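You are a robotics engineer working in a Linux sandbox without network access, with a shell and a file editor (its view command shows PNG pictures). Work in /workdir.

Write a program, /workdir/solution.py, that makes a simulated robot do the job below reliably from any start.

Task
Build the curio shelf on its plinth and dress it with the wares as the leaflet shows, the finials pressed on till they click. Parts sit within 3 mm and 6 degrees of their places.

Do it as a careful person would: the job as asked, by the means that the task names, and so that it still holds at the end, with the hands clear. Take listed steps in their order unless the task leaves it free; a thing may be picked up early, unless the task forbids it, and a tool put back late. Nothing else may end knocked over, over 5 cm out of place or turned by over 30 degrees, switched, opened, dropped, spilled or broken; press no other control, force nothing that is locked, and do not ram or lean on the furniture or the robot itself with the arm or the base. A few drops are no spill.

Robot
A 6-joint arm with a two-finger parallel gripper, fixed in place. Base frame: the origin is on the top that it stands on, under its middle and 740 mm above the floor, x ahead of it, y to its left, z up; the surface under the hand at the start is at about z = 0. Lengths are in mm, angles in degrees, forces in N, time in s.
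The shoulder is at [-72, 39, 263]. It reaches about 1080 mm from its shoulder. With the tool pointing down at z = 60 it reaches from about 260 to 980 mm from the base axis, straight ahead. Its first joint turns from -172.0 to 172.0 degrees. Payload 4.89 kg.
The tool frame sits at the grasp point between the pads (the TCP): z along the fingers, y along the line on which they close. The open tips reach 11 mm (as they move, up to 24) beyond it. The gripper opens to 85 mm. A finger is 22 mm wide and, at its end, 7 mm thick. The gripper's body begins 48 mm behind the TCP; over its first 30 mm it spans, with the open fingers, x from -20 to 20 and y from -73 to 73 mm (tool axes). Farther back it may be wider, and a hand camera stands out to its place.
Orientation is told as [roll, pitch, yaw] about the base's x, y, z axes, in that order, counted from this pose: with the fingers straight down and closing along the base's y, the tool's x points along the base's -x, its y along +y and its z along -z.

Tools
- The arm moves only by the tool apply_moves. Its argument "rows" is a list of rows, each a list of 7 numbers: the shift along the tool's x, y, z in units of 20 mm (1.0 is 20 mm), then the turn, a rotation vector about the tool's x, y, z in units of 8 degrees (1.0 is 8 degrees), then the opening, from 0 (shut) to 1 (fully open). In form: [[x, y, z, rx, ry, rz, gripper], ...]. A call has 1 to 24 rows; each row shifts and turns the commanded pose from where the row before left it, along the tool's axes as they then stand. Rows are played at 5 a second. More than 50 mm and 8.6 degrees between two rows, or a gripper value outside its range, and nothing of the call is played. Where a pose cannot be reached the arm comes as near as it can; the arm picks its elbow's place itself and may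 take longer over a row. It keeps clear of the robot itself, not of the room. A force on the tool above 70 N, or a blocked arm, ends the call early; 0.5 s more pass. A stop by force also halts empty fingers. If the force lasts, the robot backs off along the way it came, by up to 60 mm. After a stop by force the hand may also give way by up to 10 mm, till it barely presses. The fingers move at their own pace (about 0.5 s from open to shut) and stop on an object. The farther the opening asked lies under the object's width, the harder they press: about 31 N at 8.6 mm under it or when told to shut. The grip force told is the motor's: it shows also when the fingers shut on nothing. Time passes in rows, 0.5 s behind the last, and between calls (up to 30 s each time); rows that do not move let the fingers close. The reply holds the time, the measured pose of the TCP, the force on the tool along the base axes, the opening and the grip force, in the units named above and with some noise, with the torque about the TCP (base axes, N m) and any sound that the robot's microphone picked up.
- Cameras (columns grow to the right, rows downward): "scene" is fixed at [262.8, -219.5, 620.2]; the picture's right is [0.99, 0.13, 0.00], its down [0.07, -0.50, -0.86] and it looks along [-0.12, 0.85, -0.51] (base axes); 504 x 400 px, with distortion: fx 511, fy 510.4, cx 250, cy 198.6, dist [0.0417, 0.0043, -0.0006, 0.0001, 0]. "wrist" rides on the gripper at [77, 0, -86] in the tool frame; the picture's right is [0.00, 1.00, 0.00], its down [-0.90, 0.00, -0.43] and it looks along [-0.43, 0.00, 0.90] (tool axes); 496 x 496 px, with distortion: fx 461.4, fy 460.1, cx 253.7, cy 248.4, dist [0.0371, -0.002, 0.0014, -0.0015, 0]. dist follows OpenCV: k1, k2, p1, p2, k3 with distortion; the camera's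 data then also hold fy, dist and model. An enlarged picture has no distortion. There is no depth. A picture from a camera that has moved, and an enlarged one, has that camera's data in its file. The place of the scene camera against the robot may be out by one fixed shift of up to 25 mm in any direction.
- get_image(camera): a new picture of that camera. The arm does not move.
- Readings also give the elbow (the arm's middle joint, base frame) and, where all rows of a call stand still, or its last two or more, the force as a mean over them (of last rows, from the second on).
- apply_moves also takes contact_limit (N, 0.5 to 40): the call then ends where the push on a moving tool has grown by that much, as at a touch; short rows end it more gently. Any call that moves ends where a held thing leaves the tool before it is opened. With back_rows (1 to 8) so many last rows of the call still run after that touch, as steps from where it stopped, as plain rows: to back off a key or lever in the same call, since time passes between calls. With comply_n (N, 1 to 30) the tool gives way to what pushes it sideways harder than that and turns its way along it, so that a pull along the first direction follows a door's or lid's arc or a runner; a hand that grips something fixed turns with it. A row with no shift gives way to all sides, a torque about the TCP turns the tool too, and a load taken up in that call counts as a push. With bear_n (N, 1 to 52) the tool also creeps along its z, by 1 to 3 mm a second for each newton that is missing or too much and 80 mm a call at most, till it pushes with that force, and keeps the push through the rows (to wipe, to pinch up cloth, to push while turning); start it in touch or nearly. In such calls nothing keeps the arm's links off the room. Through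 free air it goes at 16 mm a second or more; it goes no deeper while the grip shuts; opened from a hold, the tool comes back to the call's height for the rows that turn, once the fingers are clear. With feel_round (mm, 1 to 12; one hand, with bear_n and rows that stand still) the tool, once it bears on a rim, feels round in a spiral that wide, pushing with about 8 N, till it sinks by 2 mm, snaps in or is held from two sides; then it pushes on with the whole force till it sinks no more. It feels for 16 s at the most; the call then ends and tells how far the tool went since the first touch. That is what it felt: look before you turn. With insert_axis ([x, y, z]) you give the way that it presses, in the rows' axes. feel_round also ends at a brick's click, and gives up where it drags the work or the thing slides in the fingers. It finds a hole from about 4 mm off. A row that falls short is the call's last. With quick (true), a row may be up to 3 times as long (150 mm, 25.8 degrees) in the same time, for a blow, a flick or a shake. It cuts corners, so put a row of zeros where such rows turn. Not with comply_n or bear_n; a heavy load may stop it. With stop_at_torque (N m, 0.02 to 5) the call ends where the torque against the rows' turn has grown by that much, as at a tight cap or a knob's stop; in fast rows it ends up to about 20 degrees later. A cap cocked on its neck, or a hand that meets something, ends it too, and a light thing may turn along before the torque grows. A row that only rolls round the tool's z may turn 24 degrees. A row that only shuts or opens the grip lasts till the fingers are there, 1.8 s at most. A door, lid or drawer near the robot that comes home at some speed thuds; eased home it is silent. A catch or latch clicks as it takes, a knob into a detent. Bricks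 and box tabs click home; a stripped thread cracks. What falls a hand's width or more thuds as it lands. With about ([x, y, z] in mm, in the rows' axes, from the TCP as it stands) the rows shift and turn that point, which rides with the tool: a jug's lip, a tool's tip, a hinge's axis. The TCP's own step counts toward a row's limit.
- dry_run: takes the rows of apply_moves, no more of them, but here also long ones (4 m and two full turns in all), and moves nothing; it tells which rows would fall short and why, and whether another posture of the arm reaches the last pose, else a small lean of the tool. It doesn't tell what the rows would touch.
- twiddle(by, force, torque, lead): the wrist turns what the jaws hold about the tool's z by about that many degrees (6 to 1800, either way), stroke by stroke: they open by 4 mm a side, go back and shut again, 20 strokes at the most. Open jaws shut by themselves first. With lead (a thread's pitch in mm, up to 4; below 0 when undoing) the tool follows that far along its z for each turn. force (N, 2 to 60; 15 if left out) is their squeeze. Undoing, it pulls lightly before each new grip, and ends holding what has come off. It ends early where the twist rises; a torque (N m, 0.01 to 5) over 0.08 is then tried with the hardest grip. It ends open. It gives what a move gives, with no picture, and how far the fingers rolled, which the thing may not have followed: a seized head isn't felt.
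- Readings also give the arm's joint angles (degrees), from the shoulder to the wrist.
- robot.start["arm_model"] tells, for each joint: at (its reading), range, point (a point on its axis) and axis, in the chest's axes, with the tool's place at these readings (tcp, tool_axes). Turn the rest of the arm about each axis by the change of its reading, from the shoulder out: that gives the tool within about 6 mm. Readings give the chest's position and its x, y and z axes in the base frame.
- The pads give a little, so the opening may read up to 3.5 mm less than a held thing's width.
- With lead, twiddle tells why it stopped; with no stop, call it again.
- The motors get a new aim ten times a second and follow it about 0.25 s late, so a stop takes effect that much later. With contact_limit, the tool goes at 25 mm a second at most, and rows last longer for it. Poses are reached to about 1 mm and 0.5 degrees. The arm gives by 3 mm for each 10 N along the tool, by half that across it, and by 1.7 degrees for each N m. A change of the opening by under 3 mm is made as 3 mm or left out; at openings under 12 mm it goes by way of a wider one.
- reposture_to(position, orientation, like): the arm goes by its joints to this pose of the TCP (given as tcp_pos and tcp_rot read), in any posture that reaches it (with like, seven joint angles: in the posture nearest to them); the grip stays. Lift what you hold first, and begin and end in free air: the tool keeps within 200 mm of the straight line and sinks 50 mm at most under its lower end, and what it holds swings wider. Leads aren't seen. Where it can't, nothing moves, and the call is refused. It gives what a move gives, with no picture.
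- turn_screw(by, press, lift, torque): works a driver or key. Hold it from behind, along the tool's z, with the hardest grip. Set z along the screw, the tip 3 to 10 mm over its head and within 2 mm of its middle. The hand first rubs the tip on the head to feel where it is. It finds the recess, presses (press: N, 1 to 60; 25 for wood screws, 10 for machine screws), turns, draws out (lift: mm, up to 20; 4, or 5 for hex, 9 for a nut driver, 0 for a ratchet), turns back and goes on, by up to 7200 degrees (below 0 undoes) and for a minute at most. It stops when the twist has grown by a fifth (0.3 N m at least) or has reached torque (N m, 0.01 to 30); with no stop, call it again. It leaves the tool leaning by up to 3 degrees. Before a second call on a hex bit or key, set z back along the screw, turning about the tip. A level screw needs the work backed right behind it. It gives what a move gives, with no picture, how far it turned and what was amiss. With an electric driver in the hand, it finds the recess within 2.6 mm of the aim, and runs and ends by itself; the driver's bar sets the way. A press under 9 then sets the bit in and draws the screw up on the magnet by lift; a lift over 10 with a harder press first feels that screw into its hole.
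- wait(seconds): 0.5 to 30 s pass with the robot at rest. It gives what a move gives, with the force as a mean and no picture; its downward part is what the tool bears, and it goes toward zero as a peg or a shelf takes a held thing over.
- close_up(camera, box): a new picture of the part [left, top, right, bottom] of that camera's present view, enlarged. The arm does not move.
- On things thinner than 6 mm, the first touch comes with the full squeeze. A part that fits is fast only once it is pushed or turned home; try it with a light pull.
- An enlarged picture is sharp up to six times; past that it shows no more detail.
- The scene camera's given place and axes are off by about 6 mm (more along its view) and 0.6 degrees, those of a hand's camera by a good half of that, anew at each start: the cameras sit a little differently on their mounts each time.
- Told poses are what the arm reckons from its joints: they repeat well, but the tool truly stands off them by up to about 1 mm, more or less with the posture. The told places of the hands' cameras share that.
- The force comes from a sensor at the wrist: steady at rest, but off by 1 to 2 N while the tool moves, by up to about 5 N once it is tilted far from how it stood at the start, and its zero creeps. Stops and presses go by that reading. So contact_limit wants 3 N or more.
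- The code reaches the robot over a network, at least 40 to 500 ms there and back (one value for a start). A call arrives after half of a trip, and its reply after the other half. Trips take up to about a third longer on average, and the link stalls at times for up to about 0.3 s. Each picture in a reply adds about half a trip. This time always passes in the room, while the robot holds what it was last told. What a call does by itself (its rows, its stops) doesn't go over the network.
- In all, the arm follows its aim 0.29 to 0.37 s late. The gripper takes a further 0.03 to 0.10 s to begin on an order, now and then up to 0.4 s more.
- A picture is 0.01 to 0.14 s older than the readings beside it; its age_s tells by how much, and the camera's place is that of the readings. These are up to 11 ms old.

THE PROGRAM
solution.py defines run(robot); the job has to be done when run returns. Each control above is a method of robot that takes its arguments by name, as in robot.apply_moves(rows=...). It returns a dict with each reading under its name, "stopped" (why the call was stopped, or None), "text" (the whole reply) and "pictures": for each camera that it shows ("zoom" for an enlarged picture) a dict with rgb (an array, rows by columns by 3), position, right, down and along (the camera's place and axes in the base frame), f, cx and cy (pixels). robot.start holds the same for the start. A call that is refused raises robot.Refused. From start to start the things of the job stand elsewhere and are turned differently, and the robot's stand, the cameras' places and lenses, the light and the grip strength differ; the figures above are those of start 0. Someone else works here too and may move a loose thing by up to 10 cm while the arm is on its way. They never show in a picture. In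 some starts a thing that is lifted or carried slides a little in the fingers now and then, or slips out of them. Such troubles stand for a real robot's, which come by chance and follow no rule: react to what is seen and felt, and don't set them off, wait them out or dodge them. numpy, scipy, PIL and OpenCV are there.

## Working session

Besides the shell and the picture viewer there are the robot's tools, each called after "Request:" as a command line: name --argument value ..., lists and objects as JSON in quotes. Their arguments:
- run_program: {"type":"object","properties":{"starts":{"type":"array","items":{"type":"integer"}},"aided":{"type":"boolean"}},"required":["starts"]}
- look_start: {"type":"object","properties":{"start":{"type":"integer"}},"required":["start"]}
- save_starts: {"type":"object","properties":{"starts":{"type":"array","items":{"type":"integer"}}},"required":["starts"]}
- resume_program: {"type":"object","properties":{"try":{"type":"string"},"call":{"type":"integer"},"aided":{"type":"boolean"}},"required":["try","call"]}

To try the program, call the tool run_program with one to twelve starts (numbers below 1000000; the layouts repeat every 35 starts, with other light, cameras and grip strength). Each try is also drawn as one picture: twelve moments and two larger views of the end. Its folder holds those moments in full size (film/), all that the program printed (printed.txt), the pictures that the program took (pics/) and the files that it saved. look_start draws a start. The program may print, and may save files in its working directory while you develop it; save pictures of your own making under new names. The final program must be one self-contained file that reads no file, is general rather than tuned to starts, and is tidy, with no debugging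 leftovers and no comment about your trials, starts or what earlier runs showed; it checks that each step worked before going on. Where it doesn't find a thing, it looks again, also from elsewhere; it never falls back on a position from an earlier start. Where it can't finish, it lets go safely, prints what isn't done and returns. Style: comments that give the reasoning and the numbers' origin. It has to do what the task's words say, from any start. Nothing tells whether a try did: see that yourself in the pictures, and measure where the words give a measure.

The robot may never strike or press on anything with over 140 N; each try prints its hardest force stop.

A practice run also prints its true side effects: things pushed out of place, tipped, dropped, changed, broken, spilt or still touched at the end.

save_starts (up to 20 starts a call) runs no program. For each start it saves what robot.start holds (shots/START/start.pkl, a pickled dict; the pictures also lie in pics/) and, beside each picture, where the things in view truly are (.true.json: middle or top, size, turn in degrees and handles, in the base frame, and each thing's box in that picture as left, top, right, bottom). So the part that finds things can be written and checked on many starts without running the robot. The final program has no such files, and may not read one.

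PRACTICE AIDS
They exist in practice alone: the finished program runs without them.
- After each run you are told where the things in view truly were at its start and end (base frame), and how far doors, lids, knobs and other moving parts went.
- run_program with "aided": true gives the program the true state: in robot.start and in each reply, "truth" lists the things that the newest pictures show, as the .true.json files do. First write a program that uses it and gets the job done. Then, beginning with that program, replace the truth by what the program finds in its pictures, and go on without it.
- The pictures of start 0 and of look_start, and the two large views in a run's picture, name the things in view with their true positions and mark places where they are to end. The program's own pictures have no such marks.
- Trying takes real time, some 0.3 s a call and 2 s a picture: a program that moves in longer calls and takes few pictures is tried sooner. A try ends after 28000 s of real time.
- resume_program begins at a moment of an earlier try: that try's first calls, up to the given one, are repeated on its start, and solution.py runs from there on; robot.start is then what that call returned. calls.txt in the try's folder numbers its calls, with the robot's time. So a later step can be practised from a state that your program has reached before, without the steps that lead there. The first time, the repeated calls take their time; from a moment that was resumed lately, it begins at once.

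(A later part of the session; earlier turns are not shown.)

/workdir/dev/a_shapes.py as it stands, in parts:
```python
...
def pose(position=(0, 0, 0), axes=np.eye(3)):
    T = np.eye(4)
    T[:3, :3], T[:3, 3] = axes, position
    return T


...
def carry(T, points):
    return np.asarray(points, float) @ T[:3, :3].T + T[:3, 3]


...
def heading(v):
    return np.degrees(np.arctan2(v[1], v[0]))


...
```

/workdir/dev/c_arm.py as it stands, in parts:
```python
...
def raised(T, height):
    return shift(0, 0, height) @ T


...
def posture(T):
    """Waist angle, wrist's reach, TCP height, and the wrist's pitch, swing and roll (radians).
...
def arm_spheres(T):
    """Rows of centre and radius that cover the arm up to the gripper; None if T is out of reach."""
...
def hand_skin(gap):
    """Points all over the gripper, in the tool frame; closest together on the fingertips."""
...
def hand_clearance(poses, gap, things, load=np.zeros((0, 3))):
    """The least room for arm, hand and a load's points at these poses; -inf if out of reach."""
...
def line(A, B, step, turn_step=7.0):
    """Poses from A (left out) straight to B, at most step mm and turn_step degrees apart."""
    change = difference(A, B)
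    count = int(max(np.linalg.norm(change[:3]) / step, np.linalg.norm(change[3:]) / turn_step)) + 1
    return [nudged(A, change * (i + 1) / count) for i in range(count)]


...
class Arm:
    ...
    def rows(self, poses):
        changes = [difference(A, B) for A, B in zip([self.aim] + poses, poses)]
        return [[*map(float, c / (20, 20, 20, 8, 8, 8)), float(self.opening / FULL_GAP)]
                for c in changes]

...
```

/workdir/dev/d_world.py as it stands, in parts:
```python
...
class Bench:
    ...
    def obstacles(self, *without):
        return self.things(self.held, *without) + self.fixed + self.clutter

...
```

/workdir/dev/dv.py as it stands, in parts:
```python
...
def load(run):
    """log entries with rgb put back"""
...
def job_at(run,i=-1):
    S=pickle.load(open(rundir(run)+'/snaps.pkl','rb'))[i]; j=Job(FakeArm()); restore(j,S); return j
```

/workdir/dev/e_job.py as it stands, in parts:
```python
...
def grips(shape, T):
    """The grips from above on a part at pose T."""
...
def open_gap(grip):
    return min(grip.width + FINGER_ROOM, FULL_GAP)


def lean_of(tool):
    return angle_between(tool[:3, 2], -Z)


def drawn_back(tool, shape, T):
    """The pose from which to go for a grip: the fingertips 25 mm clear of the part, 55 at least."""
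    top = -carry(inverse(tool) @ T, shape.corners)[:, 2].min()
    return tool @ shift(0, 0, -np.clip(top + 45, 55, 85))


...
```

```bash
cd /workdir/dev; cat e_job.py
```

```text
# ------------------------------------------------------------------------------------------------
# Ways to hold the parts
# ------------------------------------------------------------------------------------------------

# hold: the hand's pose in the part's frame; width: of the part between the pads; cost: what is
# given away in hold and in view next to a plain grip from above, counted in degrees of lean.
Grip = namedtuple("Grip", "cost width hold")

FINGER_ROOM = 16        # the fingers open this much wider than the part
SQUEEZE = 12            # and are told to shut this much narrower: that gives their full force
LEANS = (0, 12, -12, 24, -24, 36, -36, 45, -45, 52, -52)


def pinches(shape, upright):
    """Where a part can be pinched, in its own frame: where it is widest, above its middle of weight.

    Each is a cost, a point, the heading of the line between the pads, the part's width there, and
    how far up the pads the point should lie.
    """
    if shape in BOARDS:
        return [(0.7 * abs(x), (x, 0, 5), 90, 58, 8) for x in (0, 20, -20, 40, -40)]
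    if shape in UPRIGHTS:
        return [(0, (0, 0, shape.high[2] - 22), 90, 58, 19)]
    if shape is TEAPOT:
        return [(0.3 * abs(a), (0, 0, 24), 90 + a, 63, 17) for a in (0, 18, -18, 35, -35)]
    height, width, inset = ((25.8, 48, 19) if shape in CUPS else (47.5, 47, 18) if shape is VASE else
                            (21, 10, 6) if shape is LID else (12, 15, 8) if upright else (17, 15, 8))
    return [(0, (0, 0, height), a, width, inset) for a in range(10, 180, 20)]


def grips(shape, T):
    """The grips from above on a part at pose T."""
    # The fingertips keep 1.5 mm above the table, or above the lid's dome.
    floor = carry(T, shape.corners)[:, 2].min() + (13.5 if shape is LID and is_upright(T) else 1.5)
    for cost, point, across, width, inset in pinches(shape, is_upright(T)):
        point, axis = carry(T, point), (T @ turn(Z, across))[:3, 0]
        for side, lean in itertools.product((90, -90), LEANS if abs(axis[2]) < 0.15 else ()):
            # Where that is too low, the point is taken nearer to the pad's lowest corner.
            sin, cos = np.sin(np.radians(lean)), np.cos(np.radians(lean))
            share = min(1, (point[2] - floor) / (inset * cos + 11 * abs(sin)))
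            aside = 11 * (1 - share) * np.sign(lean)
            tool = (hand_pose(point, heading(axis) + side, lean)
                    @ shift(aside, 0, share * inset - finger_reach(width)))
            grip = Grip(cost, width, inverse(T) @ tool)
            if clearance(hand_skin(open_gap(grip)), [(shape, inverse(grip.hold))]) > 0.5:
                yield grip


def open_gap(grip):
    return min(grip.width + FINGER_ROOM, FULL_GAP)


def lean_of(tool):
    return angle_between(tool[:3, 2], -Z)


def drawn_back(tool, shape, T):
    """The pose from which to go for a grip: the fingertips 25 mm clear of the part, 55 at least."""
    top = -carry(inverse(tool) @ T, shape.corners)[:, 2].min()
    return tool @ shift(0, 0, -np.clip(top + 45, 55, 85))


def entry_depth(shape):
    """How far above its seat a part first meets what guides it in."""
    return (9 if shape in BOARDS + UPRIGHTS else PIN_HEIGHT if shape is FINIAL
            else 8.5 if shape is LID else RECESS_DEPTH)


# ------------------------------------------------------------------------------------------------
# The job
# ------------------------------------------------------------------------------------------------

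ATTEMPTS = 10           # for each part, the moves that only turn it or put it aside included


class Job(Bench):
    """Plans, takes and places the parts, one after another."""

    def __init__(self, arm):
        super().__init__(arm)
        self.failed = []        # the hand's poses in grips on the present part that came to nothing

    # ---- Planning

    def grip_room(self, part, grip, T):
        """The least room for the hand at a grip on the part at pose T, and on its ways in and out."""
        tool, gap = T @ grip.hold, open_gap(grip)
        if carry(tool, hand_skin(gap))[:, 2].min() < 0.5:
            return -np.inf
        poses = [tool, *line(tool, drawn_back(tool, part.shape, T), 25), raised(tool, 30)]
        return hand_clearance(poses, gap, self.obstacles(part))

    def best_move(self, part, start, goals, steepest=55, accept=lambda goal: True):
        """The best grip that takes the part from start to one of the goals, and that goal; or None.

        A start of None stands for the grip in which the part is held now.
        """
        choice = ([Grip(0, self.arm.gap, inverse(self.grip))] if start is None
                  else grips(part.shape, start))
        options = []
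        for grip, goal in itertools.product(choice, goals):
            ends = [goal] if start is None else [start, goal]
            tools = [T @ grip.hold for T in ends]
            if lean_of(tools[-1]) < steepest:
                # Least roll at the wrist keeps the camera on the robot's side, and the moves short.
                cost = grip.cost + sum(lean_of(T) / 2 + 3 * abs(posture(T)[5]) for T in tools)
                cost += 40 * sum(np.linalg.norm(difference(T, tools[0])) < 22 for T in self.failed)
                options.append((cost, grip, ends))
        known = {}

        def drawback(grip, T):
            """What a tight or hidden place adds to the cost."""
            key = tuple((T @ grip.hold).round(1).flat)
            if key not in known:
                room = self.grip_room(part, grip, T)
                known[key] = np.inf if room < 2 else (
                    2 * max(0, 9 - room) + 40 * (1 - self.sight(part, T, T @ grip.hold)))
            return known[key]
        best, least_cost = None, np.inf
        for cost, grip, ends in sorted(options, key=lambda option: option[0]):
            for T in ends:
                cost += drawback(grip, T) if cost < least_cost else 0
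            if cost < least_cost and accept(ends[-1]):
                best, least_cost = (grip, ends[-1]), cost
        return best

    def move_home(self, part, start):
        # A finial is pressed on along the fingers, so it has to be stood up first.
        steepest = 30 if part.shape is FINIAL else 55
        return self.best_move(part, start, like_poses(part.shape, self.seat(part)), steepest)

    def parking(self, part, rest):
        """Lists of poses in which the part could be put down so, the better lists first."""
        if part.shape in UPRIGHTS and is_upright(rest):     # a tenon is too thin to stand on
            return [like_poses(part.shape, part.stand)]
        return [[shift(*spot) @ turn(Z, yaw) @ rest for yaw in range(0, 360, 30)]
                for spot in self.free_spots(part)]

    def move_aside(self, part, start, turns=1):
        """A move to a free spot from where the part can go home, or be stood up first; or None."""
        ways = [] if is_upright(start) else [np.eye(4)]
        ways += [shift(*-start[:3, 3] * (1, 1, 0)) @ start][:turns]
        known = {}

        def leads_on(goal):
            key = tuple(goal[:3, 3 if is_spun(part.shape, goal) else slice(None)].round(1).flat)
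            if key not in known:
                known[key] = self.move_home(part, goal) or self.move_aside(part, goal, 0)
            return known[key]
        for goals in (goals for rest in ways for goals in self.parking(part, rest)):
            move = self.best_move(part, start, goals, accept=leads_on)
            if move:
                return move
        return None

    # ---- Keeping track

    def refit(self, part, view):
        """Updates the pose of a part at rest from a picture; False if it isn't where it should be."""
        T, shape = part.pose, part.shape
        found = track(view, shape, T, lambda slide: on_level(
            T, 0.7, 0.3, 1.5 * slide, np.degrees(1.5 * slide / shape.radius)), self.things(part))
        dbg(' refit',part.name,difference(T,found.pose),*found[1:])
        if merit(found) > GOOD_MERIT:
            part.pose = nearest_like(shape, found.pose, T)
        return merit(found) > GOOD_MERIT or found.seen < 40

    def see_held(self, view):
        """Updates how the held part sits in the fingers: it may have sagged, or swung between the pads."""
        part, pads = self.held, view.tool @ shift(0, 0, 8)
        T = view.tool @ self.grip
        rivals = [raised(pads @ turn(Y, swing) @ inverse(pads) @ T, -sag)
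                  for sag in (0, 7, 14) for swing in (0, -12, 12) if sag or swing]
        found = track(view, part.shape, T, lambda slide: in_fingers(self.grip, 0.8 * slide),
                      self.things(part), rivals)
        dbg(' held',difference(T,found.pose),*found[1:])
        if found.seen < 15:
            return
        if merit(found) < 0.3:
            raise Trouble(f"the {part.name} doesn't show in the fingers as it should")
        self.grip = inverse(view.tool) @ found.pose

    def see_shelf(self, view):
        """Updates the pose of the plinth, and of all that stands on it, from its woodwork."""
        built = [self.plinth] + [p for p in self.parts if p.done]
        wood = [p for p in built if p.shape in (PLINTH, *BOARDS, *UPRIGHTS)]
        T = self.plinth.pose
        found = track(view, joined([(p.shape, p.place) for p in wood]), T,
                      lambda slide: on_level(T, 0.5, 0.05, slide, 0.4 * slide), self.things(*wood))
        dbg(' shelf',difference(T,found.pose),*found[1:])
        if found.seen < 150:        # a board in the hand can hide nearly all of it
            return
        if merit(found) < 0.35:
            raise Trouble("the shelf isn't where it was")
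        for p in built:
            p.pose = found.pose @ inverse(T) @ p.pose

    def seat(self, part, view=None):
        """The pose at which the part belongs, on what bears it as the picture shows that."""
        if view:
            self.see_shelf(view)
        bearers = [p for p in self.parts if p.done and p.place[2, 3] < part.place[2, 3]
                   and p.shape in (*BOARDS, TEAPOT)]
        if part.shape in BOARDS or not bearers:
            return self.plinth.pose @ part.place
        bearer = bearers[-1]
        if view:
            found = fit([view], bearer.shape, bearer.pose, (1, 1, 0.4, 0.1, 0.1, 0.5),
                        self.things(bearer), 2)
            dbg(' bearer',difference(bearer.pose,found.pose),*found[1:])
            bearer.pose = found.pose if merit(found) > GOOD_MERIT else bearer.pose
        T = bearer.pose @ inverse(bearer.place) @ part.place
        return flat(T, T[2, 3])

    def look_round(self, part):
        """Makes sure that the part, and all that could have been put beside it, lie where they did."""
        if not self.face(carry(part.pose, part.shape.middle), 400):
            return
        view = self.arm.look()
        for p in [p for p in self.loose() if apart(p.pose, part.pose) < 250]:
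            if not self.refit(p, view):
                close = self.inspect(p, p.pose)
                if merit(close) > GOOD_MERIT:
                    p.pose = close.pose
                else:
                    p.lose()

    # ---- Taking

    def take(self, part, grip):
        arm, shape = self.arm, part.shape
        tool = part.pose @ grip.hold
        self.failed.append(tool)
        arm.opening = open_gap(grip)
        self.travel(drawn_back(tool, shape, part.pose), [tool, raised(tool, 30)])
        if not self.refit(part, arm.look(shape, part.pose)):
            self.failed.pop()
            part.lose()
            raise Trouble(f"the {part.name} isn't where it was")
        tool = part.pose @ grip.hold
        back = drawn_back(tool, shape, part.pose)
        self.follow(line(arm.aim, back, 10) + line(back, tool @ shift(0, 0, -45), 15))
        if self.move(tool, 4, contact_limit=5):
            raise Trouble(f"the fingers met something on their way to the {part.name}")
        if not self.refit(part, arm.look(shape, part.pose)):
            self.failed.pop()
            part.lose()
            raise Trouble(f"the {part.name} isn't between the fingers")
        dbg(' at grip',difference(part.pose@grip.hold,arm.tool))
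        if apart(part.pose @ grip.hold, arm.tool) > 1.5:
            self.move(part.pose @ grip.hold, 2, contact_limit=5)
        arm.set_fingers(grip.width - SQUEEZE)
        dbg(' gap',arm.gap,grip.width,arm.force)
        # The pads give by up to 3.5 mm.
        if not -5 < arm.gap - grip.width < 3:
            arm.set_fingers(open_gap(grip))
            raise Trouble(f"the fingers didn't close on the {part.name} as they should")
        self.held, self.grip = part, inverse(arm.tool) @ part.pose
        if part.stand is not None and apart(part.pose, part.stand) < 10:
            part.stand = part.pose
        # Slowly while a tenon or a rim may still catch.
        out, clear = raised(arm.aim, 12), raised(arm.aim, 30)
        self.follow(line(arm.aim, out, 3) + line(out, clear, 9) + [clear])
        self.see_held(arm.look(shape, arm.tool @ self.grip))

    # ---- Placing

    def line_up(self, locate, height):
        """Brings the held part to height mm over the pose that locate(view) gives it.

        Returns the hand's pose that seats it. Part and seat are measured in the same picture,
        so the errors of camera and arm drop out.
        """
        for look in range(4):
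            view = self.arm.look()
            self.see_held(view)
            now = view.tool @ self.grip
            seat = nearest_like(self.held.shape, locate(view), now)
            tool, miss = seat @ inverse(self.grip), difference(raised(seat, height), now)
            dbg(' miss',miss)
            # The hand itself comes to rest up to 0.7 mm off its aim.
            if look and np.hypot(*miss[:2]) < 1 and np.abs(miss[3:]).max() < 0.8:
                break
            if self.room([raised(tool, height)]) < 0:
                raise Trouble(f"the {self.held.name} has slid too far in the fingers")
            self.follow(line(self.arm.aim, raised(tool, height), 6, 3) + [raised(tool, height)])
        return tool

    def feel_down(self, tool, seated):
        """Lowers the hand to pose tool by feel, giving way where a chamfer leads the part aside.

        Returns whether it got to under seated mm from there. Some 5 N on a board's free end would
        tip it up, so the push is kept under 4 N; the arm gives by about 0.3 mm for each newton.
        """
        arm, heights = self.arm, []
        self.follow([arm.aim] * 3)
        rest = arm.force
        while len(heights) < 6 or heights[-6] - heights[-1] > 0.5:
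            push = arm.force - rest
            heights.append(arm.tool[2, 3] - tool[2, 3])
            if push[2]>1 or np.hypot(*push[:2])>.6: dbg('  feel',heights[-1],tool[:3,:3].T@(arm.tool-tool)[:3,3],tool[:3,:3].T@push)
            if heights[-1] < -1 or heights[-1] < seated and push[2] > 2:
                break
            aside = np.clip(0.35 * push[:2], -0.6, 0.6) * (np.hypot(*push[:2]) > 0.5)
            self.follow([shift(*aside, np.clip(0.4 * (push[2] - 3.8), -1.2, 0.5)) @ arm.aim] * 3)
        dbg(' down',heights[-1],difference(tool,arm.tool),arm.force-rest,len(heights))
        return heights[-1] < seated

    def lower(self, locate):
        """Lets the held part down into its seat; where it catches, again a little to one side."""
        part = self.held
        above = entry_depth(part.shape) + 3
        for dx, dy in ((0, 0), (0, 0), (2, 0), (-2, 0), (0, 2), (0, -2)):
            tool = self.line_up(locate, above) @ self.grip @ shift(dx, dy, 0) @ inverse(self.grip)
            self.move(raised(tool, above), 3)
            # A finial's last millimetres need the firm push.
            if self.feel_down(tool, 4 if part.shape is FINIAL else 2):
                return
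            self.move(raised(self.arm.aim, 10), 3)
        raise Trouble(f"the {part.name} doesn't go into its place")

    def press(self, part):
        """Presses a finial onto its pin with one fingertip, till it clicks.

        It stands outside the uprights, where the push would tip the board up. So the hand is
        rolled till the other fingertip is 4.5 mm over the board's middle, to hold that down: the
        finial's last 1.2 mm and the give of the wrist take up the rest.
        """
        arm, top = self.arm, carry(part.pose, FINIAL.high * Z)
        outward = heading(self.plinth.pose[:3, 0] * (part.place[0, 3] + 20))
        tip = FULL_GAP / 2 + 3.7
        roll = np.degrees(np.arcsin((FINIAL.high[2] + RECESS_DEPTH - 4.5) / (2 * tip)))
        tools = [hand_pose(top, outward - 90 * side) @ turn(X, -side * roll)
                 @ shift(0, -side * tip, -finger_reach(FULL_GAP)) for side in (1, -1)]
        arm.set_fingers(FULL_GAP)
        tool = min(tools, key=lambda T: abs(posture(T)[5]) + 10 * (self.room([raised(T, 15)]) < 5))
        self.travel(raised(tool, 25), [tool])
        self.move(raised(tool, 3), 6, contact_limit=5)
        clicks = arm.clicks
        while arm.clicks == clicks and arm.force[2] < 40 and arm.aim[2, 3] > tool[2, 3] - 20:
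            self.follow([raised(arm.aim, -1.5)])
            dbg(' press',arm.aim[2,3]-tool[2,3],difference(tool,arm.tool),arm.force,arm.gap,arm.clicks)
        self.follow(line(arm.aim, raised(tool, 3), 1.5) + line(raised(tool, 3), raised(tool, 30), 9))
        if arm.clicks == clicks:
            raise Trouble(f"the {part.name} didn't click")

    def let_go(self):
        """Opens the fingers and draws them back along their own line."""
        arm, part = self.arm, self.held
        part.pose, self.held = arm.tool @ self.grip, None
        arm.set_fingers(arm.gap + FINGER_ROOM)
        self.move(drawn_back(arm.aim, part.shape, part.pose), 10)

    def put_home(self, part, goal):
        """Puts the held part in its place on the shelf, and checks that it sits there."""
        arm, shape = self.arm, part.shape
        hover = raised(goal @ inverse(self.grip), entry_depth(shape) + SAG + 8)
        if shape in BOARDS:
            # A board hides what is under it, so the shelf is measured from beside it.
            self.travel(max((hover @ shift(0, y, 0) for y in (-60, 60)), key=lambda T: self.room([T])))
            view = arm.look()
            self.see_held(view)
            self.see_shelf(view)
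            seat = nearest_like(shape, self.seat(part), goal)
            self.move(raised(seat, entry_depth(shape) + SAG + 8) @ inverse(self.grip), 15)
        else:
            self.travel(hover)
        self.lower(lambda view: self.seat(part, view))
        self.let_go()

        view = arm.look()
        seat = self.seat(part, view)
        found = track(view, shape, seat, lambda slide: on_level(seat, slide, slide, 2 * slide, 2 * slide),
                      self.things(part))
        part.pose = nearest_like(shape, found.pose, seat)
        miss = difference(seat, part.pose)
        dbg(' placed',miss,*found[1:])
        if merit(found) < 0.3:
            part.lose()
            raise Trouble(f"the {part.name} didn't stay in its place")
        # Slots and pins leave no choice of place; a recess does, and gets a finer test.
        if (np.hypot(*miss[:2]) > (2 if entry_depth(shape) == RECESS_DEPTH else 3)
                or miss[2] > 3 or np.abs(miss[3:]).max() > 4):
            raise Trouble(f"the {part.name} doesn't sit well")
        if shape is FINIAL:
            part.pose = seat
            self.press(part)
        part.done = True

    def put_aside(self, part, goal):
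        """Puts the held part down at a pose on the table, or in the rack."""
        arm = self.arm
        self.travel(raised(goal @ inverse(self.grip), 30))
        if goal[2, 3] > 10 and part.shape in UPRIGHTS:
            self.lower(lambda view: goal)
        else:
            with contextlib.suppress(Trouble):      # however it sits, the touch will tell
                self.see_held(arm.look(part.shape, arm.tool @ self.grip))
            tool = nearest_like(part.shape, goal, arm.aim @ self.grip) @ inverse(self.grip)
            self.follow(line(arm.aim, raised(tool, 6), 4) + line(raised(tool, 6), raised(tool, -2), 1.5),
                        contact_limit=4)
            dbg(' aside',difference(tool,self.arm.tool),self.arm.force)
        self.let_go()
        part.pose = nearest_like(part.shape, goal, part.pose)
        if not self.refit(part, arm.look(part.shape, part.pose)):
            part.lose()

    def put_down(self):
        """Rids the hand of the part that it holds, standing it up if that can be done."""
        part = self.held
        for rest in [np.eye(4)] + rests(part.shape):
            for goals in self.parking(part, rest):
                move = self.best_move(part, None, goals, 62)
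                if move:
                    with contextlib.suppress(Trouble):
                        self.put_aside(part, move[1])
                    if not self.held:
                        return
                    self.back_off()
        raise Trouble(f"there is no place to put down the {part.name}")

    def back_off(self):
        """Draws the hand out of whatever it was doing: a load straight up, bare fingers along their line."""
        aim = self.arm.aim
        self.move(raised(aim, 20) if self.held else aim @ shift(0, 0, -45), 5, contact_limit=15)

    # ---- The whole

    def advance(self, part):
        """One try at getting the part into its place, or to where it can be taken better."""
        if self.held:
            self.put_down()
        if part in self.loose():
            self.look_round(part)
        for lost in self.parts:
            if lost.pose is None:
                self.find_again(lost)
        home = self.move_home(part, part.pose)
        move = home or self.move_aside(part, part.pose)
        if not move:
            raise Trouble(f"there is no way to take the {part.name}")
        grip, goal = move
        dbg('==',part.name,'home' if home else 'aside',part.pose[:3,3],goal[:3,3],np.degrees(posture(part.pose@grip.hold)[3:]).round(),np.degrees(posture(goal@grip.hold)[3:]).round())
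        self.take(part, grip)
        (self.put_home if home else self.put_aside)(part, goal)

    def build(self):
        for part in self.parts:
            if part.done: continue
            self.failed = []
            for _ in range(ATTEMPTS):
                dbgsnap(self)
                try:
                    self.advance(part)
                except Trouble as trouble:
                    dbg('TROUBLE',trouble)
                    print(f"Trying again: {trouble}.")
                    with contextlib.suppress(Trouble):
                        self.back_off()
                if part.done:
                    break
            else:
                raise Trouble(f"the {part.name} couldn't be put in its place")


def run(robot):
    job = Job(Arm(robot))
    job.survey()
    job.build()
```

```bash
cd /workdir/dev; cat wrap.py dv.py tr.sh resume.py ed.py ov2.py last.py slides.py; ls ../runs | tail -20
```

```text
# ---- DEV WRAPPER ----
import pickle, time, traceback
np.set_printoptions(precision=2,suppress=True,linewidth=200)
class Logged:
    def __init__(s,robot): s.robot=robot; s.start=robot.start; s.Refused=robot.Refused; s.log=[('start',{},s.strip(robot.start))]
    @staticmethod
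    def strip(r):
        r=dict(r); r['pictures']={k:{a:b for a,b in p.items() if a!='rgb'} for k,p in r.get('pictures',{}).items()}; return r
    def __getattr__(s,name):
        def call(**kw):
            r=getattr(s.robot,name)(**kw); s.log.append((name,kw,s.strip(r))); return r
        return call
_run=run
def run(robot):
    global LOG
    LOG=Logged(robot); t0=time.time()
    try: _run(LOG)
    except BaseException: print(' | '.join(l.strip() for l in traceback.format_exc().split('\n')[3:] if '~~' not in l and '^^' not in l)[-330:])
    finally:
        dbgsnap(JOB); pickle.dump(SNAPS,open('snaps.pkl','wb'))
        pickle.dump(LOG.log,open('log.pkl','wb')); pickle.dump(FITS,open('fits.pkl','wb')); open('trace.txt','w').write('\n'.join(TRACE))
        print('calls',len(LOG.log),'real %.0f cpu %.0f'%(time.time()-t0,time.process_time()))
TRACE=[]
def dbg(*a):
    TRACE.append('[%d] '%(len(LOG.log)-1)+' '.join('%.2f'%x if isinstance(x,float) else str(x) for x in a))
FITS=[]
def dbgname(shape):
    return next((k for k,v in globals().items() if v is shape),None) or (shape.solids,shape.rims)
def dbgfit(views,shape,start,whiten,others,reach,T):
    if len(views)<3: FITS.append(dict(call=len(LOG.log)-1,calls=[v.call for v in views],shape=dbgname(shape),start=start,whiten=whiten,others=[(dbgname(s),U) for s,U in others],reach=reach,T=T,mount=views[0].optics.mount_error,table=views[0].optics.table))
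_init=View.__init__
def _view_init(s,*a): _init(s,*a); s.call=len(LOG.log)-1
View.__init__=_view_init
def snapshot(job):
    a=job.arm
    return dict(call=len(LOG.log)-1,mount=a.optics.mount_error,table=a.optics.table,aim=a.aim,tool=a.tool,gap=a.gap,opening=a.opening,offset=a.offset,
        parts=[{k:v for k,v in vars(p).items() if k not in('shape','place')} for p in job.parts+[job.plinth,job.rack,job.leaflet]],
        held=job.parts.index(job.held) if job.held else None,grip=job.grip,outline=job.outline,bearing=job.bearing,
        fixed=[(s.colour,s.solids,T) for s,T in job.fixed],clutter=[(np.packbits(c.away==0),c.high[2]) for c,T in job.clutter])
def restore(job,S):
    a=job.arm; a.optics.mount_error,a.optics.table,a.optics.calibrated=S['mount'],S['table'],True
    a.aim,a.tool,a.gap,a.opening,a.offset=S['aim'],S['tool'],S['gap'],S['opening'],S['offset']
    for p,d in zip(job.parts+[job.plinth,job.rack,job.leaflet],S['parts']): vars(p).update({k:v for k,v in d.items() if k!='place'})
    job.held=None if S['held'] is None else job.parts[S['held']]; job.grip=S['grip']; job.outline=S['outline']; job.bearing=S['bearing']
    job.fixed=[(STAND,np.eye(4))]+list(walls(job.outline))
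    job.clutter=[(Clutter(np.unpackbits(b).reshape(520,520)>0,h),np.eye(4)) for b,h in S['clutter']]
SNAPS=[]
def dbgsnap(job): SNAPS.append(snapshot(job))
_jinit=Job.__init__
def _job_init(s,arm):
    global JOB
    arm.robot.start['pictures'].setdefault('scene',dict(position=[0,0,900.],along=[1,0,-1.]))
    _jinit(s,arm); JOB=s
    if RESUME:
        import base64,zlib
        S=pickle.loads(zlib.decompress(base64.b64decode(RESUME))); s.survey=lambda: restore(s,S)
Job.__init__=_job_init
RESUME=None
"""offline helpers"""
import pickle,time,sys,os
HERE=os.path.dirname(os.path.abspath(__file__))
for f in ('a_shapes.py','b_vision.py','c_arm.py','d_world.py','e_job.py'):
    if os.path.exists(f'{HERE}/{f}'): exec(compile(open(f'{HERE}/{f}').read(),f,'exec'))
from mont import mont
np.set_printoptions(precision=2,suppress=True,linewidth=200)
def told(r): return pose(r['tcp_pos'],Rotation.from_euler('xyz',r['tcp_rot'],degrees=True).as_matrix()@np.diag([-1.,1,-1]))
def oldviews(path,optics):
    return [View(p,r['finger_gap'],optics) for n,p,r,t in pickle.load(open(path,'rb')) if p is not None and n not in('grip','arm')]
def overlay(view,items,k=2,crop=None):
    im=cv2.resize(view.rgb[...,::-1].copy(),None,fx=k,fy=k,interpolation=cv2.INTER_CUBIC)
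    allp=[]
    for j,(shape,T) in enumerate(items):
        idx,o=visible_edges(view,shape,T,[it for i,it in enumerate(items) if i!=j])
        if not len(idx): continue
        px=(view.project(carry(T,shape.point[idx]))[0]+.5)*k-.5
        if j==0: allp=px
        for p,oo in zip(px,o): cv2.circle(im,(int(p[0]*8),int(p[1]*8)),8,(0,255,0) if oo else (255,255,0),-1,cv2.LINE_AA,3)
    c,_=cv2.findContours(cv2.resize(view.fingers,None,fx=k,fy=k),0,1); cv2.drawContours(im,c,-1,(255,0,255),1)
    if crop and len(allp):
        m=(allp.min(0)+allp.max(0))/2; h=(allp.max(0)-allp.min(0)).max()/2+crop
        x0,y0=np.maximum(m-h,0).astype(int); im=im[y0:int(m[1]+h),x0:int(m[0]+h)]
    return im
def load(run):
    """log entries with rgb put back"""
    import glob
    d=glob.glob(f'/workdir/runs/{run}')[-1]; L=pickle.load(open(d+'/log.pkl','rb'))
    fs=sorted(glob.glob(d+'/pics/*.png'),key=lambda f:(int(os.path.basename(f).split('_')[0]),f))
    ps=[p for n,kw,r in L for k,p in sorted(r['pictures'].items())]
    if len(fs)!=len(ps): print('pictures',len(fs),len(ps))
    for f,p in zip(fs,ps): p['rgb']=cv2.imread(f)[...,::-1].copy()
    return L
def views_of(L,optics):
    V={}; gap=85
    for i,(n,kw,r) in enumerate(L):
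        gap=r.get('finger_gap',gap)
        if i:
            for p in r['pictures'].values():
                if 'rgb' in p: V[i]=View(p,gap,optics)
    return V
def truths(L):
    tr={}
    for n,kw,r in L:
        for th in r.get('truth') or []: tr[(th['name'],tuple(th['centre']))]=th
    return list(tr.values())
def dbg(*a): print(*['%.2f'%x if isinstance(x,float) else x for x in a])

def dbgfit(*a): pass
def rundir(run):
    import glob
    return glob.glob(f'/workdir/runs/{run}*')[-1]
class Replay:
    def __init__(s,run):
        s.d=rundir(run); s.L=load(os.path.basename(s.d)); s.F=pickle.load(open(s.d+'/fits.pkl','rb')); s.op=Optics(); s.op.calibrated=True; s.V={}
        s.op.mount_error=s.F[-1]['mount']; s.op.table=s.F[-1]['table']
    def view(s,i):
        if i not in s.V:
            gap=next(r['finger_gap'] for n,kw,r in s.L[i::-1] if 'finger_gap' in r)
            s.V[i]=View(next(iter(s.L[i][2]['pictures'].values())),gap,s.op)
        return s.V[i]
    @staticmethod
    def shape(n): return globals()[n] if isinstance(n,str) else Shape('wood',*n)
    def fits(s,lo,hi=None):
        return [dict(f,name=f['shape'] if isinstance(f['shape'],str) else 'frame',shape=s.shape(f['shape']),others=[(s.shape(n),U) for n,U in f['others']],views=[s.view(i) for i in f['calls']]) for f in s.F if lo<=f['call']<=(hi or lo)]
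def draw(view,shape,T,others,k=3,gain=1.0,crop=30):
    im=cv2.resize(view.rgb[...,::-1].copy(),None,fx=k,fy=k,interpolation=cv2.INTER_CUBIC); im=np.clip(im*gain,0,255).astype(np.uint8)
    s=EdgeSearch(view,shape,T,others,1.0)
    if len(s.points):
        ok=((np.abs(s.misses(T))<np.maximum(0.6*s.scale,1.3)[:,None])&(s.strength>0)).any(1); px=(s.pixels+.5)*k-.5
        for p,o in zip(px,ok): cv2.circle(im,(int(p[0]*8),int(p[1]*8)),10,(0,255,0) if o else (255,0,255),-1,cv2.LINE_AA,3)
        m=(px.min(0)+px.max(0))/2; h=(px.max(0)-px.min(0)).max()/2+crop*k
        x0,y0=np.maximum(m-h,0).astype(int); im=im[y0:int(m[1]+h),x0:int(m[0]+h)]
    return im

_w=open(HERE+'/wrap.py').read(); exec(_w[_w.index('def restore'):_w.index('SNAPS=[]')])
def dbgsnap(job): pass
class FakeArm:
    def __init__(s): s.robot=s; s.start={'pictures':{'scene':dict(position=[0,0,900.],along=[1,0,-1.])}}; s.optics=Optics()
def job_at(run,i=-1):
    S=pickle.load(open(rundir(run)+'/snaps.pkl','rb'))[i]; j=Job(FakeArm()); restore(j,S); return j
#!/bin/bash
# tr.sh run [n]
tail -n ${2:-30} $(ls -d /workdir/runs/$1* | tail -1)/trace.txt | cut -c1-220
"""resume.py run index : embeds a snapshot in solution.py; prints the call to resume from"""
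import pickle,glob,sys,zlib,base64
d=glob.glob(f'/workdir/runs/{sys.argv[1]}*')[-1]; S=pickle.load(open(d+'/snaps.pkl','rb'))[int(sys.argv[2])]
open('/workdir/solution.py','a').write('\nRESUME=%r\n'%base64.b64encode(zlib.compress(pickle.dumps(S)))); print(d,S['call'],sum(p['done'] for p in S['parts']))
def sub(f,a,b,n=1):
    s=open(f).read(); assert s.count(a)>=1,(f,a); open(f,'w').write(s.replace(a,b) if n==0 else s.replace(a,b,n))
def cut(f,a,b,new):
    s=open(f).read(); i=s.index(a); j=s.index(b,i) if b else len(s); open(f,'w').write(s[:i]+new+s[j:])
"""ov2.py run call... : all final fits of these calls drawn on the whole picture"""
from dv import *
def picture(R,c,k=2,gain=1.4):
    v=R.view(c); im=np.clip(cv2.resize(v.rgb[...,::-1].copy(),None,fx=k,fy=k,interpolation=cv2.INTER_CUBIC)*gain,0,255).astype(np.uint8)
    last={}
    for f in R.fits(c): last[f['name'],tuple((f['start'][:3,3]/30).round())]=f
    for n,f in last.items():
        s=EdgeSearch(v,f['shape'],f['T'],f['others'],1.0); T=f['T']
        if not len(s.points): continue
        ok=((np.abs(s.misses(T))<np.maximum(0.6*s.scale,1.3)[:,None])&(s.strength>0)).any(1); px=(s.pixels+.5)*k-.5
        for p,o in zip(px,ok): cv2.circle(im,(int(p[0]*8),int(p[1]*8)),12,((0,255,0) if n[0]!='frame' else (255,255,0)) if o else (255,0,255),-1,cv2.LINE_AA,3)
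    cv2.putText(im,'%s %d'%(R.d[-10:],c),(3,25),0,.8,(0,255,255),2)
    return im
if __name__=='__main__':
    ims=[]; R=None
    for a in sys.argv[1:]:
        if '_' in a or R is None: R=Replay(a)
        else: ims.append(picture(R,int(a)))
    n=len(ims); mont(ims,'../v/a.png',min(n,2 if n<5 else 3),(900 if n<3 else 750 if n<5 else 640))
"""last.py run [n or list of call numbers]: montage of pictures"""
import sys,glob,os
from mont import mont
d=glob.glob(f'/workdir/runs/{sys.argv[1]}*')[-1]
fs=sorted(glob.glob(d+'/pics/*.png'),key=lambda f:(int(os.path.basename(f).split('_')[0]),f))
a=sys.argv[2] if len(sys.argv)>2 else '4'
if ':' in a:
    lo,hi=map(int,a.split(':')); fs=[f for f in fs if lo<=int(os.path.basename(f).split('_')[0])<=hi]
else: fs=fs[-int(a):]
mont(fs,'/workdir/v/a.png',min(len(fs),4 if len(fs)<9 else 6),400 if len(fs)<9 else 300)
"""slides.py runprefix : true centre of the thing nearest the TCP, in the tool frame, while the fingers hold it"""
import pickle,glob,sys,numpy as np
from scipy.spatial.transform import Rotation as Ro
np.set_printoptions(precision=0,suppress=True,linewidth=200)
for d in sorted(glob.glob('/workdir/runs/'+sys.argv[1]+'*')):
    L=pickle.load(open(d+'/log.pkl','rb')); st=None; prev=None; n_hold=0; out=[]
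    for i,(n,kw,r) in enumerate(L):
        if 'tcp_pos' in r: st=r
        if r.get('stopped') and 'changed by' not in r['stopped']: out.append('[%d] STOP %s gap %s heard %s'%(i,r['stopped'][:150],r['finger_gap'],r.get('heard')))
        elif r.get('heard') and 'snap' not in r['heard']: out.append('[%d] heard %s'%(i,r['heard']))
        if n not in('get_image','close_up') or not r.get('truth'): continue
        R=Ro.from_euler('xyz',st['tcp_rot'],degrees=True).as_matrix()@np.diag([-1.,1,-1])
        th=min(r['truth'],key=lambda t:np.linalg.norm((R.T@(np.array(t['centre'])-st['tcp_pos'])-(0,0,25))*(1,3,1)))
        c=R.T@(np.array(th['centre'])-st['tcp_pos']); held=st['grasp_force']>8
        if held and prev and prev[0]==th['name'] and np.linalg.norm(c-prev[1])>2.5: out.append('[%d] %s slid %s tilt %s->%s F %.0f z %.0f'%(i,th['name'],c-prev[1],prev[2],th['tilt'],st['grasp_force'],st['tcp_pos'][2]))
        prev=(th['name'],c,th['tilt']) if np.linalg.norm(c)<80 else None
    print(d[-12:],'force',max(r.get('grasp_force',0) for n,kw,r in L)); [print('   ',o) for o in out]
022_start27
023_start27
024_start27
025_start27
026_start27
027_start27
028_start27
029_start27
030_start0
030_start1
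030_start2
030_start3
030_start4
030_start5
031_start0
031_start1
031_start2
031_start4
031_start5
031_start7
```

```bash
cd /workdir/dev; for s in 0 1 2 4 5 7; do echo == $s; grep -n "TROUBLE\|DROP\|dry run\|stop " ../runs/031_start$s/trace.txt | cut -c1-200 | head -30; done; python3 slides.py 031
```

```text
== 0
286:[503] stop stopped in row 13: the force on the tool changed by as much as was asked; the commanded po [353.73 462.17  24.92] [ 0.4 -0.3  0.5] 14.80
297:[523] stop stopped in row 13: the force on the tool changed by as much as was asked; the commanded po [352.13 433.57  29.72] [ 0.1 -2.1 -0.7] 14.80
350:[612] stop stopped in row 13: the force on the tool changed by as much as was asked; the commanded po [351.13 433.07  30.52] [ 0.1 -2.5 -0.6] 14.80
408:[694] TROUBLE the teapot doesn't sit well
== 1
65:[151] dry run fails
256:[435] TROUBLE there is no clear way for the arm
301:[500] TROUBLE there is no way to take the left finial
305:[504] TROUBLE there is no way to take the left finial
309:[508] TROUBLE there is no way to take the left finial
313:[512] TROUBLE there is no way to take the left finial
317:[516] TROUBLE there is no way to take the left finial
321:[520] TROUBLE there is no way to take the left finial
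325:[524] TROUBLE there is no way to take the left finial
329:[528] TROUBLE there is no way to take the left finial
333:[532] TROUBLE there is no way to take the left finial
337:[536] TROUBLE there is no way to take the left finial
== 2
23:[84] stop stopped in row 24: the held thing left the tool; the commanded pose is now the measured on [ 246.94 -660.4   128.33] [ 0.3  0.2 -1.9] 46.00
24:[84] DROP left medium upright stopped in row 24: the held thing left the tool; the commanded pose is now the measured one 46.00 [ 247.81 -660.01   81.78]
25:[84] TROUBLE the left medium upright slipped out of the fingers
28:[148] TROUBLE the left medium upright is not to be seen
30:[209] TROUBLE the left medium upright is not to be seen
34:[276] TROUBLE the left medium upright is not to be seen
38:[343] TROUBLE the left medium upright is not to be seen
41:[407] TROUBLE the left medium upright is not to be seen
44:[471] TROUBLE the left medium upright is not to be seen
49:[541] TROUBLE the left medium upright is not to be seen
53:[608] TROUBLE the left medium upright is not to be seen
55:[615] TROUBLE there is no way to take the left medium upright
== 4
315:[497] stop stopped in row 12: the force on the tool changed by as much as was asked; the commanded po [ 204.5  -710.68   25.3 ] [-0.3 -0.2  0. ] 14.80
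329:[518] stop stopped in row 13: the force on the tool changed by as much as was asked; the commanded po [ 191.1  -693.88   23.  ] [-0.4  1.3  1.2] 14.80
342:[533] TROUBLE there is no clear way for the arm
344:[538] stop stopped in row 13: the force on the tool changed by as much as was asked; the commanded po [ 210.8  -693.98   27.3 ] [0.1 0.2 0.3] 14.80
361:[556] TROUBLE the left finial has slid too far in the fingers
363:[562] stop stopped in row 12: the force on the tool changed by as much as was asked; the commanded po [ 210.9  -693.88   29.8 ] [-0.3  0.   0.3] 14.80
== 5
288:[503] stop stopped in row 13: the force on the tool changed by as much as was asked; the commanded po [ 430.56 -403.48   29.84] [-0.7  0.9  2.4] 14.70
339:[582] stop stopped in row 7: the held thing left the tool; the commanded pose is now the measured one [ 468.56 -420.78   49.94] [ 0.1 -1.7 -0.6] 2.90
340:[582] DROP right finial stopped in row 7: the held thing left the tool; the commanded pose is now the measured one 2.90 [ 449.3  -401.59   31.3 ]
341:[582] TROUBLE the right finial slipped out of the fingers
439:[707] TROUBLE the right finial doesn't go into its place
451:[734] stop stopped in row 12: the force on the tool changed by as much as was asked; the commanded po [ 413.36 -335.98   27.94] [-0.2  1.3  3.1] 14.70
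== 7
214:[362] TROUBLE there is no way to take the short board
217:[366] TROUBLE there is no way to take the short board
220:[370] TROUBLE there is no way to take the short board
222:[374] TROUBLE there is no way to take the short board
225:[378] TROUBLE there is no way to take the short board
227:[382] TROUBLE there is no way to take the short board
229:[386] TROUBLE there is no way to take the short board
231:[390] TROUBLE there is no way to take the short board
233:[394] TROUBLE there is no way to take the short board
235:[398] TROUBLE there is no way to take the short board
s/031_start0 force 31.5
    [683] top shelf board slid [ -1.  -0. -18.] tilt 0->0 F 31 z 222
    [709] top shelf board slid [ -0.  -0. -17.] tilt 0->0 F 31 z 221
s/031_start1 force 41.4
s/031_start2 force 43.9
    [84] STOP stopped in row 24: the held thing left the tool; the commanded pose is now the measured one gap 46.0 heard None
s/031_start4 force 30.6
    [694] top shelf board slid [  1.   0. -16.] tilt 0->0 F 30 z 221
s/031_start5 force 34.8
    [582] STOP stopped in row 7: the held thing left the tool; the commanded pose is now the measured one gap 2.9 heard None
    [605] short upright slid [ 8. -1. -4.] tilt 0->0 F 33 z 234
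    [620] short upright slid [-0.  0.  3.] tilt 0->0 F 33 z 237
    [654] short upright slid [ 2. -1.  1.] tilt 0->0 F 33 z 236
    [656] short upright slid [-2.  1. -1.] tilt 0->0 F 34 z 235
    [672] short upright slid [-1.  2.  1.] tilt 0->0 F 34 z 236
    [674] short upright slid [ 1. -2. -3.] tilt 0->0 F 33 z 233
    [690] short upright slid [-1. -2.  3.] tilt 0->0 F 33 z 236
    [692] short upright slid [ 1.  1. -2.] tilt 0->0 F 33 z 234
    [800] top shelf board slid [ -1.  -0. -16.] tilt 0->0 F 34 z 221
s/031_start7 force 45.5
```

```bash
cd /workdir/dev; ls ../runs/031_start7 ../runs/031_start7/film; ls ../shots | head -50; cat ../runs/031_start7/printed.txt | head -30
```

```text
../runs/031_start7:
calls.txt
film
film.png
fits.pkl
log.pkl
pics
printed.txt
snaps.pkl
solution.py
trace.txt

../runs/031_start7/film:
00_0s.png
01_25s.png
02_66s.png
03_93s.png
04_122s.png
05_156s.png
06_197s.png
07_247s.png
08_309s.png
09_388s.png
10_485s.png
11_597s.png
0
1
10
11
12
13
14
15
16
17
18
19
2
20
21
22
23
24
25
26
27
28
29
3
30
31
32
33
34
4
5
6
7
8
9
Trying again: there is no way to take the short board.
Trying again: there is no way to take the short board.
Trying again: there is no way to take the short board.
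Trying again: there is no way to take the short board.
Trying again: there is no way to take the short board.
Trying again: there is no way to take the short board.
Trying again: there is no way to take the short board.
Trying again: there is no way to take the short board.
Trying again: there is no way to take the short board.
Trying again: there is no way to take the short board.
File "solution.py", line 1832, in run | job.build() | File "solution.py", line 1826, in build | raise Trouble(f"the {part.name} couldn't be put in its place") | <run_path>.Trouble: the short board couldn't be put in its place | 
calls 400 real 415 cpu 89
```

View /workdir/runs/031_start7/film.png

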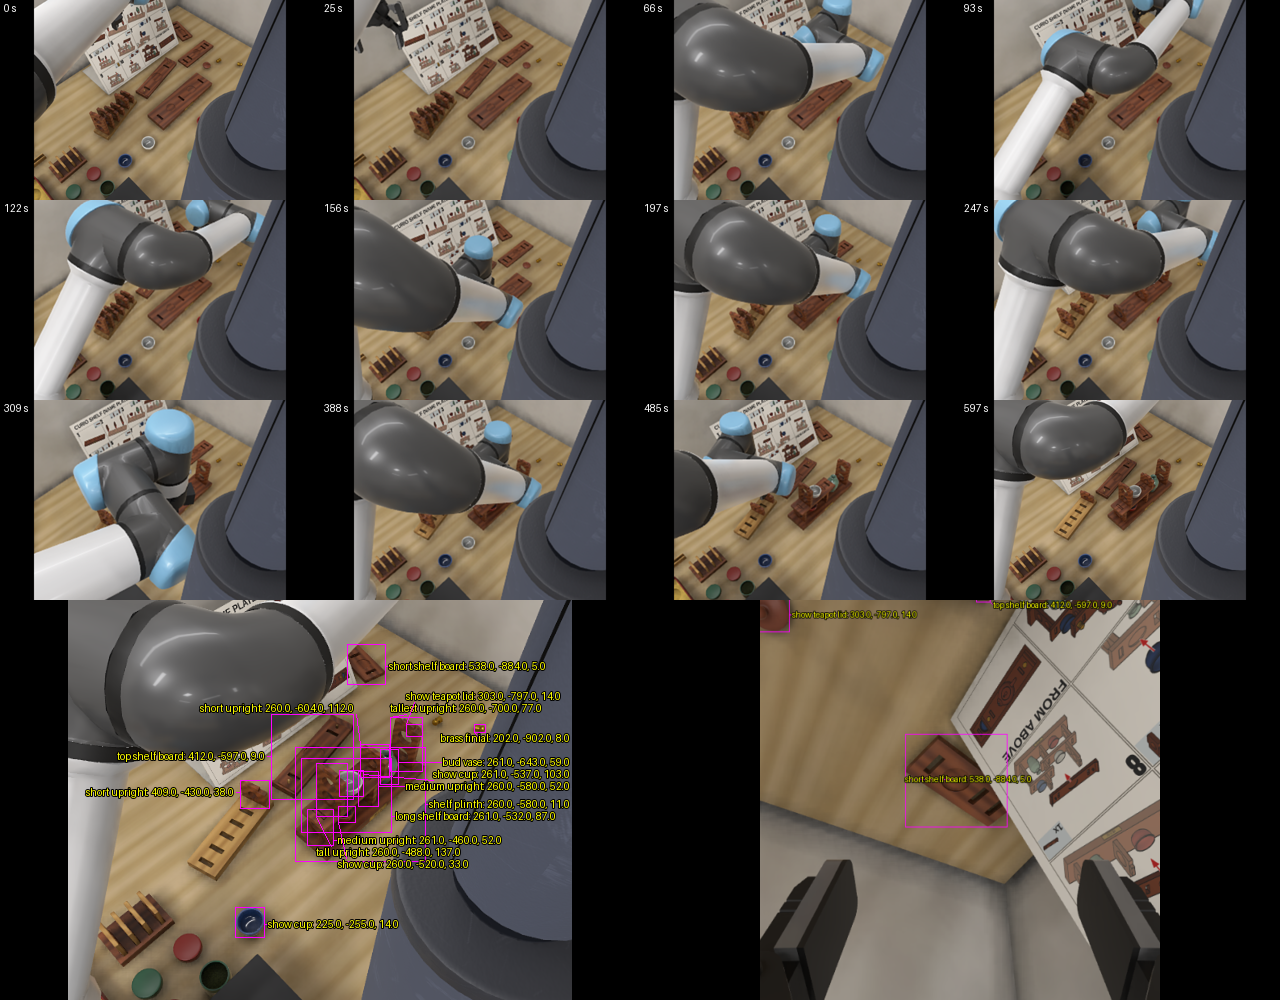

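```bash
cd /workdir/dev; python3 - <<'E'
import json,glob,numpy as np
for s in range(35):
    th={}
    for f in glob.glob(f'../shots/{s}/pics/*.true.json'):
        d=json.load(open(f))
        for t in (d if isinstance(d,list) else d.get('things',[])):
            th[(t['name'],tuple(t['centre']))]=t
    if s==0: print(list(th.values())[0])
    out=[]
    for (n,c),t in th.items():
        r=np.hypot(c[0]-60,c[1])
        if r>880: out.append('%s %d(%d,%d)'%(n[:14],r,c[0],c[1]))
    print(s,len(th),'; '.join(out))
E
```

```text
{'name': 'shelf plinth', 'centre': [241.0, 595.0, 11.0], 'size': [290.0, 84.0, 22.0], 'yaw': 47.0, 'tilt': 0, 'foot_top_z': [0.0, 22.0], 'box': [219, 211, 359, 297]}
0 16 long shelf boa 928(415,858); short shelf bo 892(263,869); show teapot li 906(479,804)
1 16 long shelf boa 888(383,-828); short shelf bo 993(518,-882)
2 16 long shelf boa 881(354,-831); short shelf bo 890(450,-800); show teapot li 952(258,-932)
3 16 
4 16 short shelf bo 886(405,-817); show teapot li 892(239,-874)
5 16 long shelf boa 887(862,-379); show teapot li 921(807,-539)
6 16 long shelf boa 899(347,-853); short shelf bo 966(556,-830); brass finial 982(169,-976)
7 16 long shelf boa 883(384,-822); short shelf bo 1004(538,-884); brass finial 913(202,-902)
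8 16 long shelf boa 915(357,866); short shelf bo 903(247,884)
9 16 long shelf boa 999(498,-898); short shelf bo 984(316,-951); brass finial 883(281,-855)
10 16 long shelf boa 900(355,851); short shelf bo 889(238,872)
11 16 long shelf boa 897(389,-835); short shelf bo 987(521,-873); show teapot li 911(201,-901)
12 16 short shelf bo 972(511,-862)
13 16 long shelf boa 928(370,-875); short shelf bo 935(450,-850)
14 16 short shelf bo 954(463,-865)
15 16 
16 16 short shelf bo 922(557,-777); show teapot 922(216,-909)
17 16 long shelf boa 923(333,-882); short shelf bo 890(438,-806)
18 16 show teapot li 975(372,-924)
19 16 long shelf boa 925(364,874); short shelf bo 1001(296,973)
20 16 long shelf boa 884(322,845); short shelf bo 903(247,884); show teapot 917(436,837)
21 16 short shelf bo 887(912,-250)
22 16 long shelf boa 904(327,-864); short shelf bo 890(450,-800); show teapot 908(211,-896)
23 16 
24 16 short shelf bo 908(466,-813)
25 16 short shelf bo 907(948,-187)
26 16 short shelf bo 925(801,-554)
27 16 
28 16 long shelf boa 893(392,830); short shelf bo 1000(279,976)
29 16 show teapot 903(229,-888); show teapot li 977(424,-907)
30 13 
31 16 
32 16 show teapot 936(270,-913)
33 16 
34 16 
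```

```bash
cd /workdir/dev; cat > t30.py <<'E'
from dv import *
import sys,collections
j=job_at(sys.argv[1],int(sys.argv[2])); part=[p for p in j.parts if p.name==sys.argv[3]][0]
print(part.pose[:3,3],heading(part.pose[:3,0]),'leaflet',j.leaflet.pose[:3,3],heading(j.leaflet.pose[:3,0]),'outline',j.outline.round().tolist())
names=[p.name for p in [j.plinth,j.rack,j.leaflet]+j.parts if p.pose is not None and p is not part]+['stand']+['wall']*(len(j.fixed)-1)+['clutter']*3
obs=j.obstacles(part); rows=[]
for g in grips(part.shape,part.pose):
    tool=part.pose@g.hold
    poses=[tool,*line(tool,drawn_back(tool,part.shape,part.pose),25),raised(tool,30)]
    if any(arm_spheres(T) is None for T in poses): rows.append((-999,'reach',lean_of(tool),g)); continue
    r=[hand_clearance(poses,open_gap(g),[o]) for o in obs]; k=int(np.argmin(r))
    rows.append((r[k],names[k],lean_of(tool),g))
print(collections.Counter(r[1] for r in rows))
for r in sorted(rows,key=lambda r:-r[0])[:12]: print('%.1f'%r[0],r[1],'lean %.0f'%r[2],r[3].hold[:3,3],np.degrees(posture(part.pose@r[3].hold)[3:]).round(), 'tablez %.1f'%carry(part.pose@r[3].hold,hand_skin(open_gap(r[3])))[:,2].min())
E
python3 t30.py 031_start7 -1 "short board"; python3 t30.py 031_start1 -1 "left finial"
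```

```text
[ 538.87 -885.49   -0.56] 166.40298377462355 leaflet [ 489.22 -608.82    0.01] -90.60737371622677 outline [[-115.0, 100.0], [-115.0, -1030.0], [685.0, -1030.0], [685.0, 100.0]]
Counter({'reach': 92, 'tallest upright': 16, 'leaflet': 2})
-6.0 leaflet lean 36 [23.51 -0.05 23.23] [-17.  58. -59.] tablez 4.1
-6.0 leaflet lean 36 [23.51 -0.05 23.23] [-17.  58. 121.] tablez 4.1
-7.4 tallest upright lean 36 [43.48 -0.05 23.31] [-17.  58. -61.] tablez 4.1
-7.4 tallest upright lean 36 [43.48 -0.05 23.31] [-17.  58. 119.] tablez 4.1
-22.4 tallest upright lean 45 [ 6.31 -0.04 22.52] [-23.  50. 123.] tablez 3.7
-22.4 tallest upright lean 45 [ 6.31 -0.04 22.52] [-23.  50. -57.] tablez 3.7
-27.0 tallest upright lean 45 [26.3  -0.04 22.6 ] [-22.  50. 122.] tablez 3.7
-27.0 tallest upright lean 45 [26.3  -0.04 22.6 ] [-22.  50. -58.] tablez 3.7
-37.6 tallest upright lean 45 [46.28 -0.04 22.68] [-21.  49. -60.] tablez 3.7
-37.6 tallest upright lean 45 [46.28 -0.04 22.68] [-21.  49. 120.] tablez 3.7
-38.7 tallest upright lean 52 [-11.6   -0.04  21.59] [-28.  44. -53.] tablez -11.9
-38.7 tallest upright lean 52 [-11.6   -0.04  21.59] [-28.  44. 127.] tablez 3.3
[ 230.63 -947.81    7.36] -10.061303183613138 leaflet [ 488.46 -564.93    0.04] -91.52881385330028 outline [[-115.0, -1015.0], [680.0, -1015.0], [680.0, 100.0], [-115.0, 100.0]]
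Counter({'reach': 16, 'top board': 6})
-15.3 top board lean 36 [-19.87   0.    24.13] [ -1.  54. -88.] tablez 2.0
-15.3 top board lean 36 [-19.87   0.    24.13] [-1. 54. 92.] tablez 2.0
-29.4 top board lean 45 [-18.74   0.    27.12] [  0.  45. -91.] tablez 1.9
-29.4 top board lean 45 [-18.74   0.    27.12] [ 0. 45. 89.] tablez 1.9
-32.3 top board lean 52 [-17.44   0.    29.32] [  2.  38. -93.] tablez -8.2
-32.3 top board lean 52 [-17.44   0.    29.32] [ 2. 38. 87.] tablez 1.8
-999.0 reach lean 0 [-17.98   0.    16.99] [ -0.  90. -79.] tablez 2.1
-999.0 reach lean 12 [-19.74   0.    17.36] [  3. 102. -76.] tablez 2.1
-999.0 reach lean 12 [-19.74   0.    16.61] [ -2.  78. -82.] tablez 2.1
-999.0 reach lean 24 [-20.38   0.    13.82] [  7. 113. -72.] tablez 2.1
-999.0 reach lean 24 [-20.38   0.    20.15] [ -2.  66. -85.] tablez 2.1
-999.0 reach lean 36 [-19.86   0.     9.85] [ 13. 124. -67.] tablez 2.0
```

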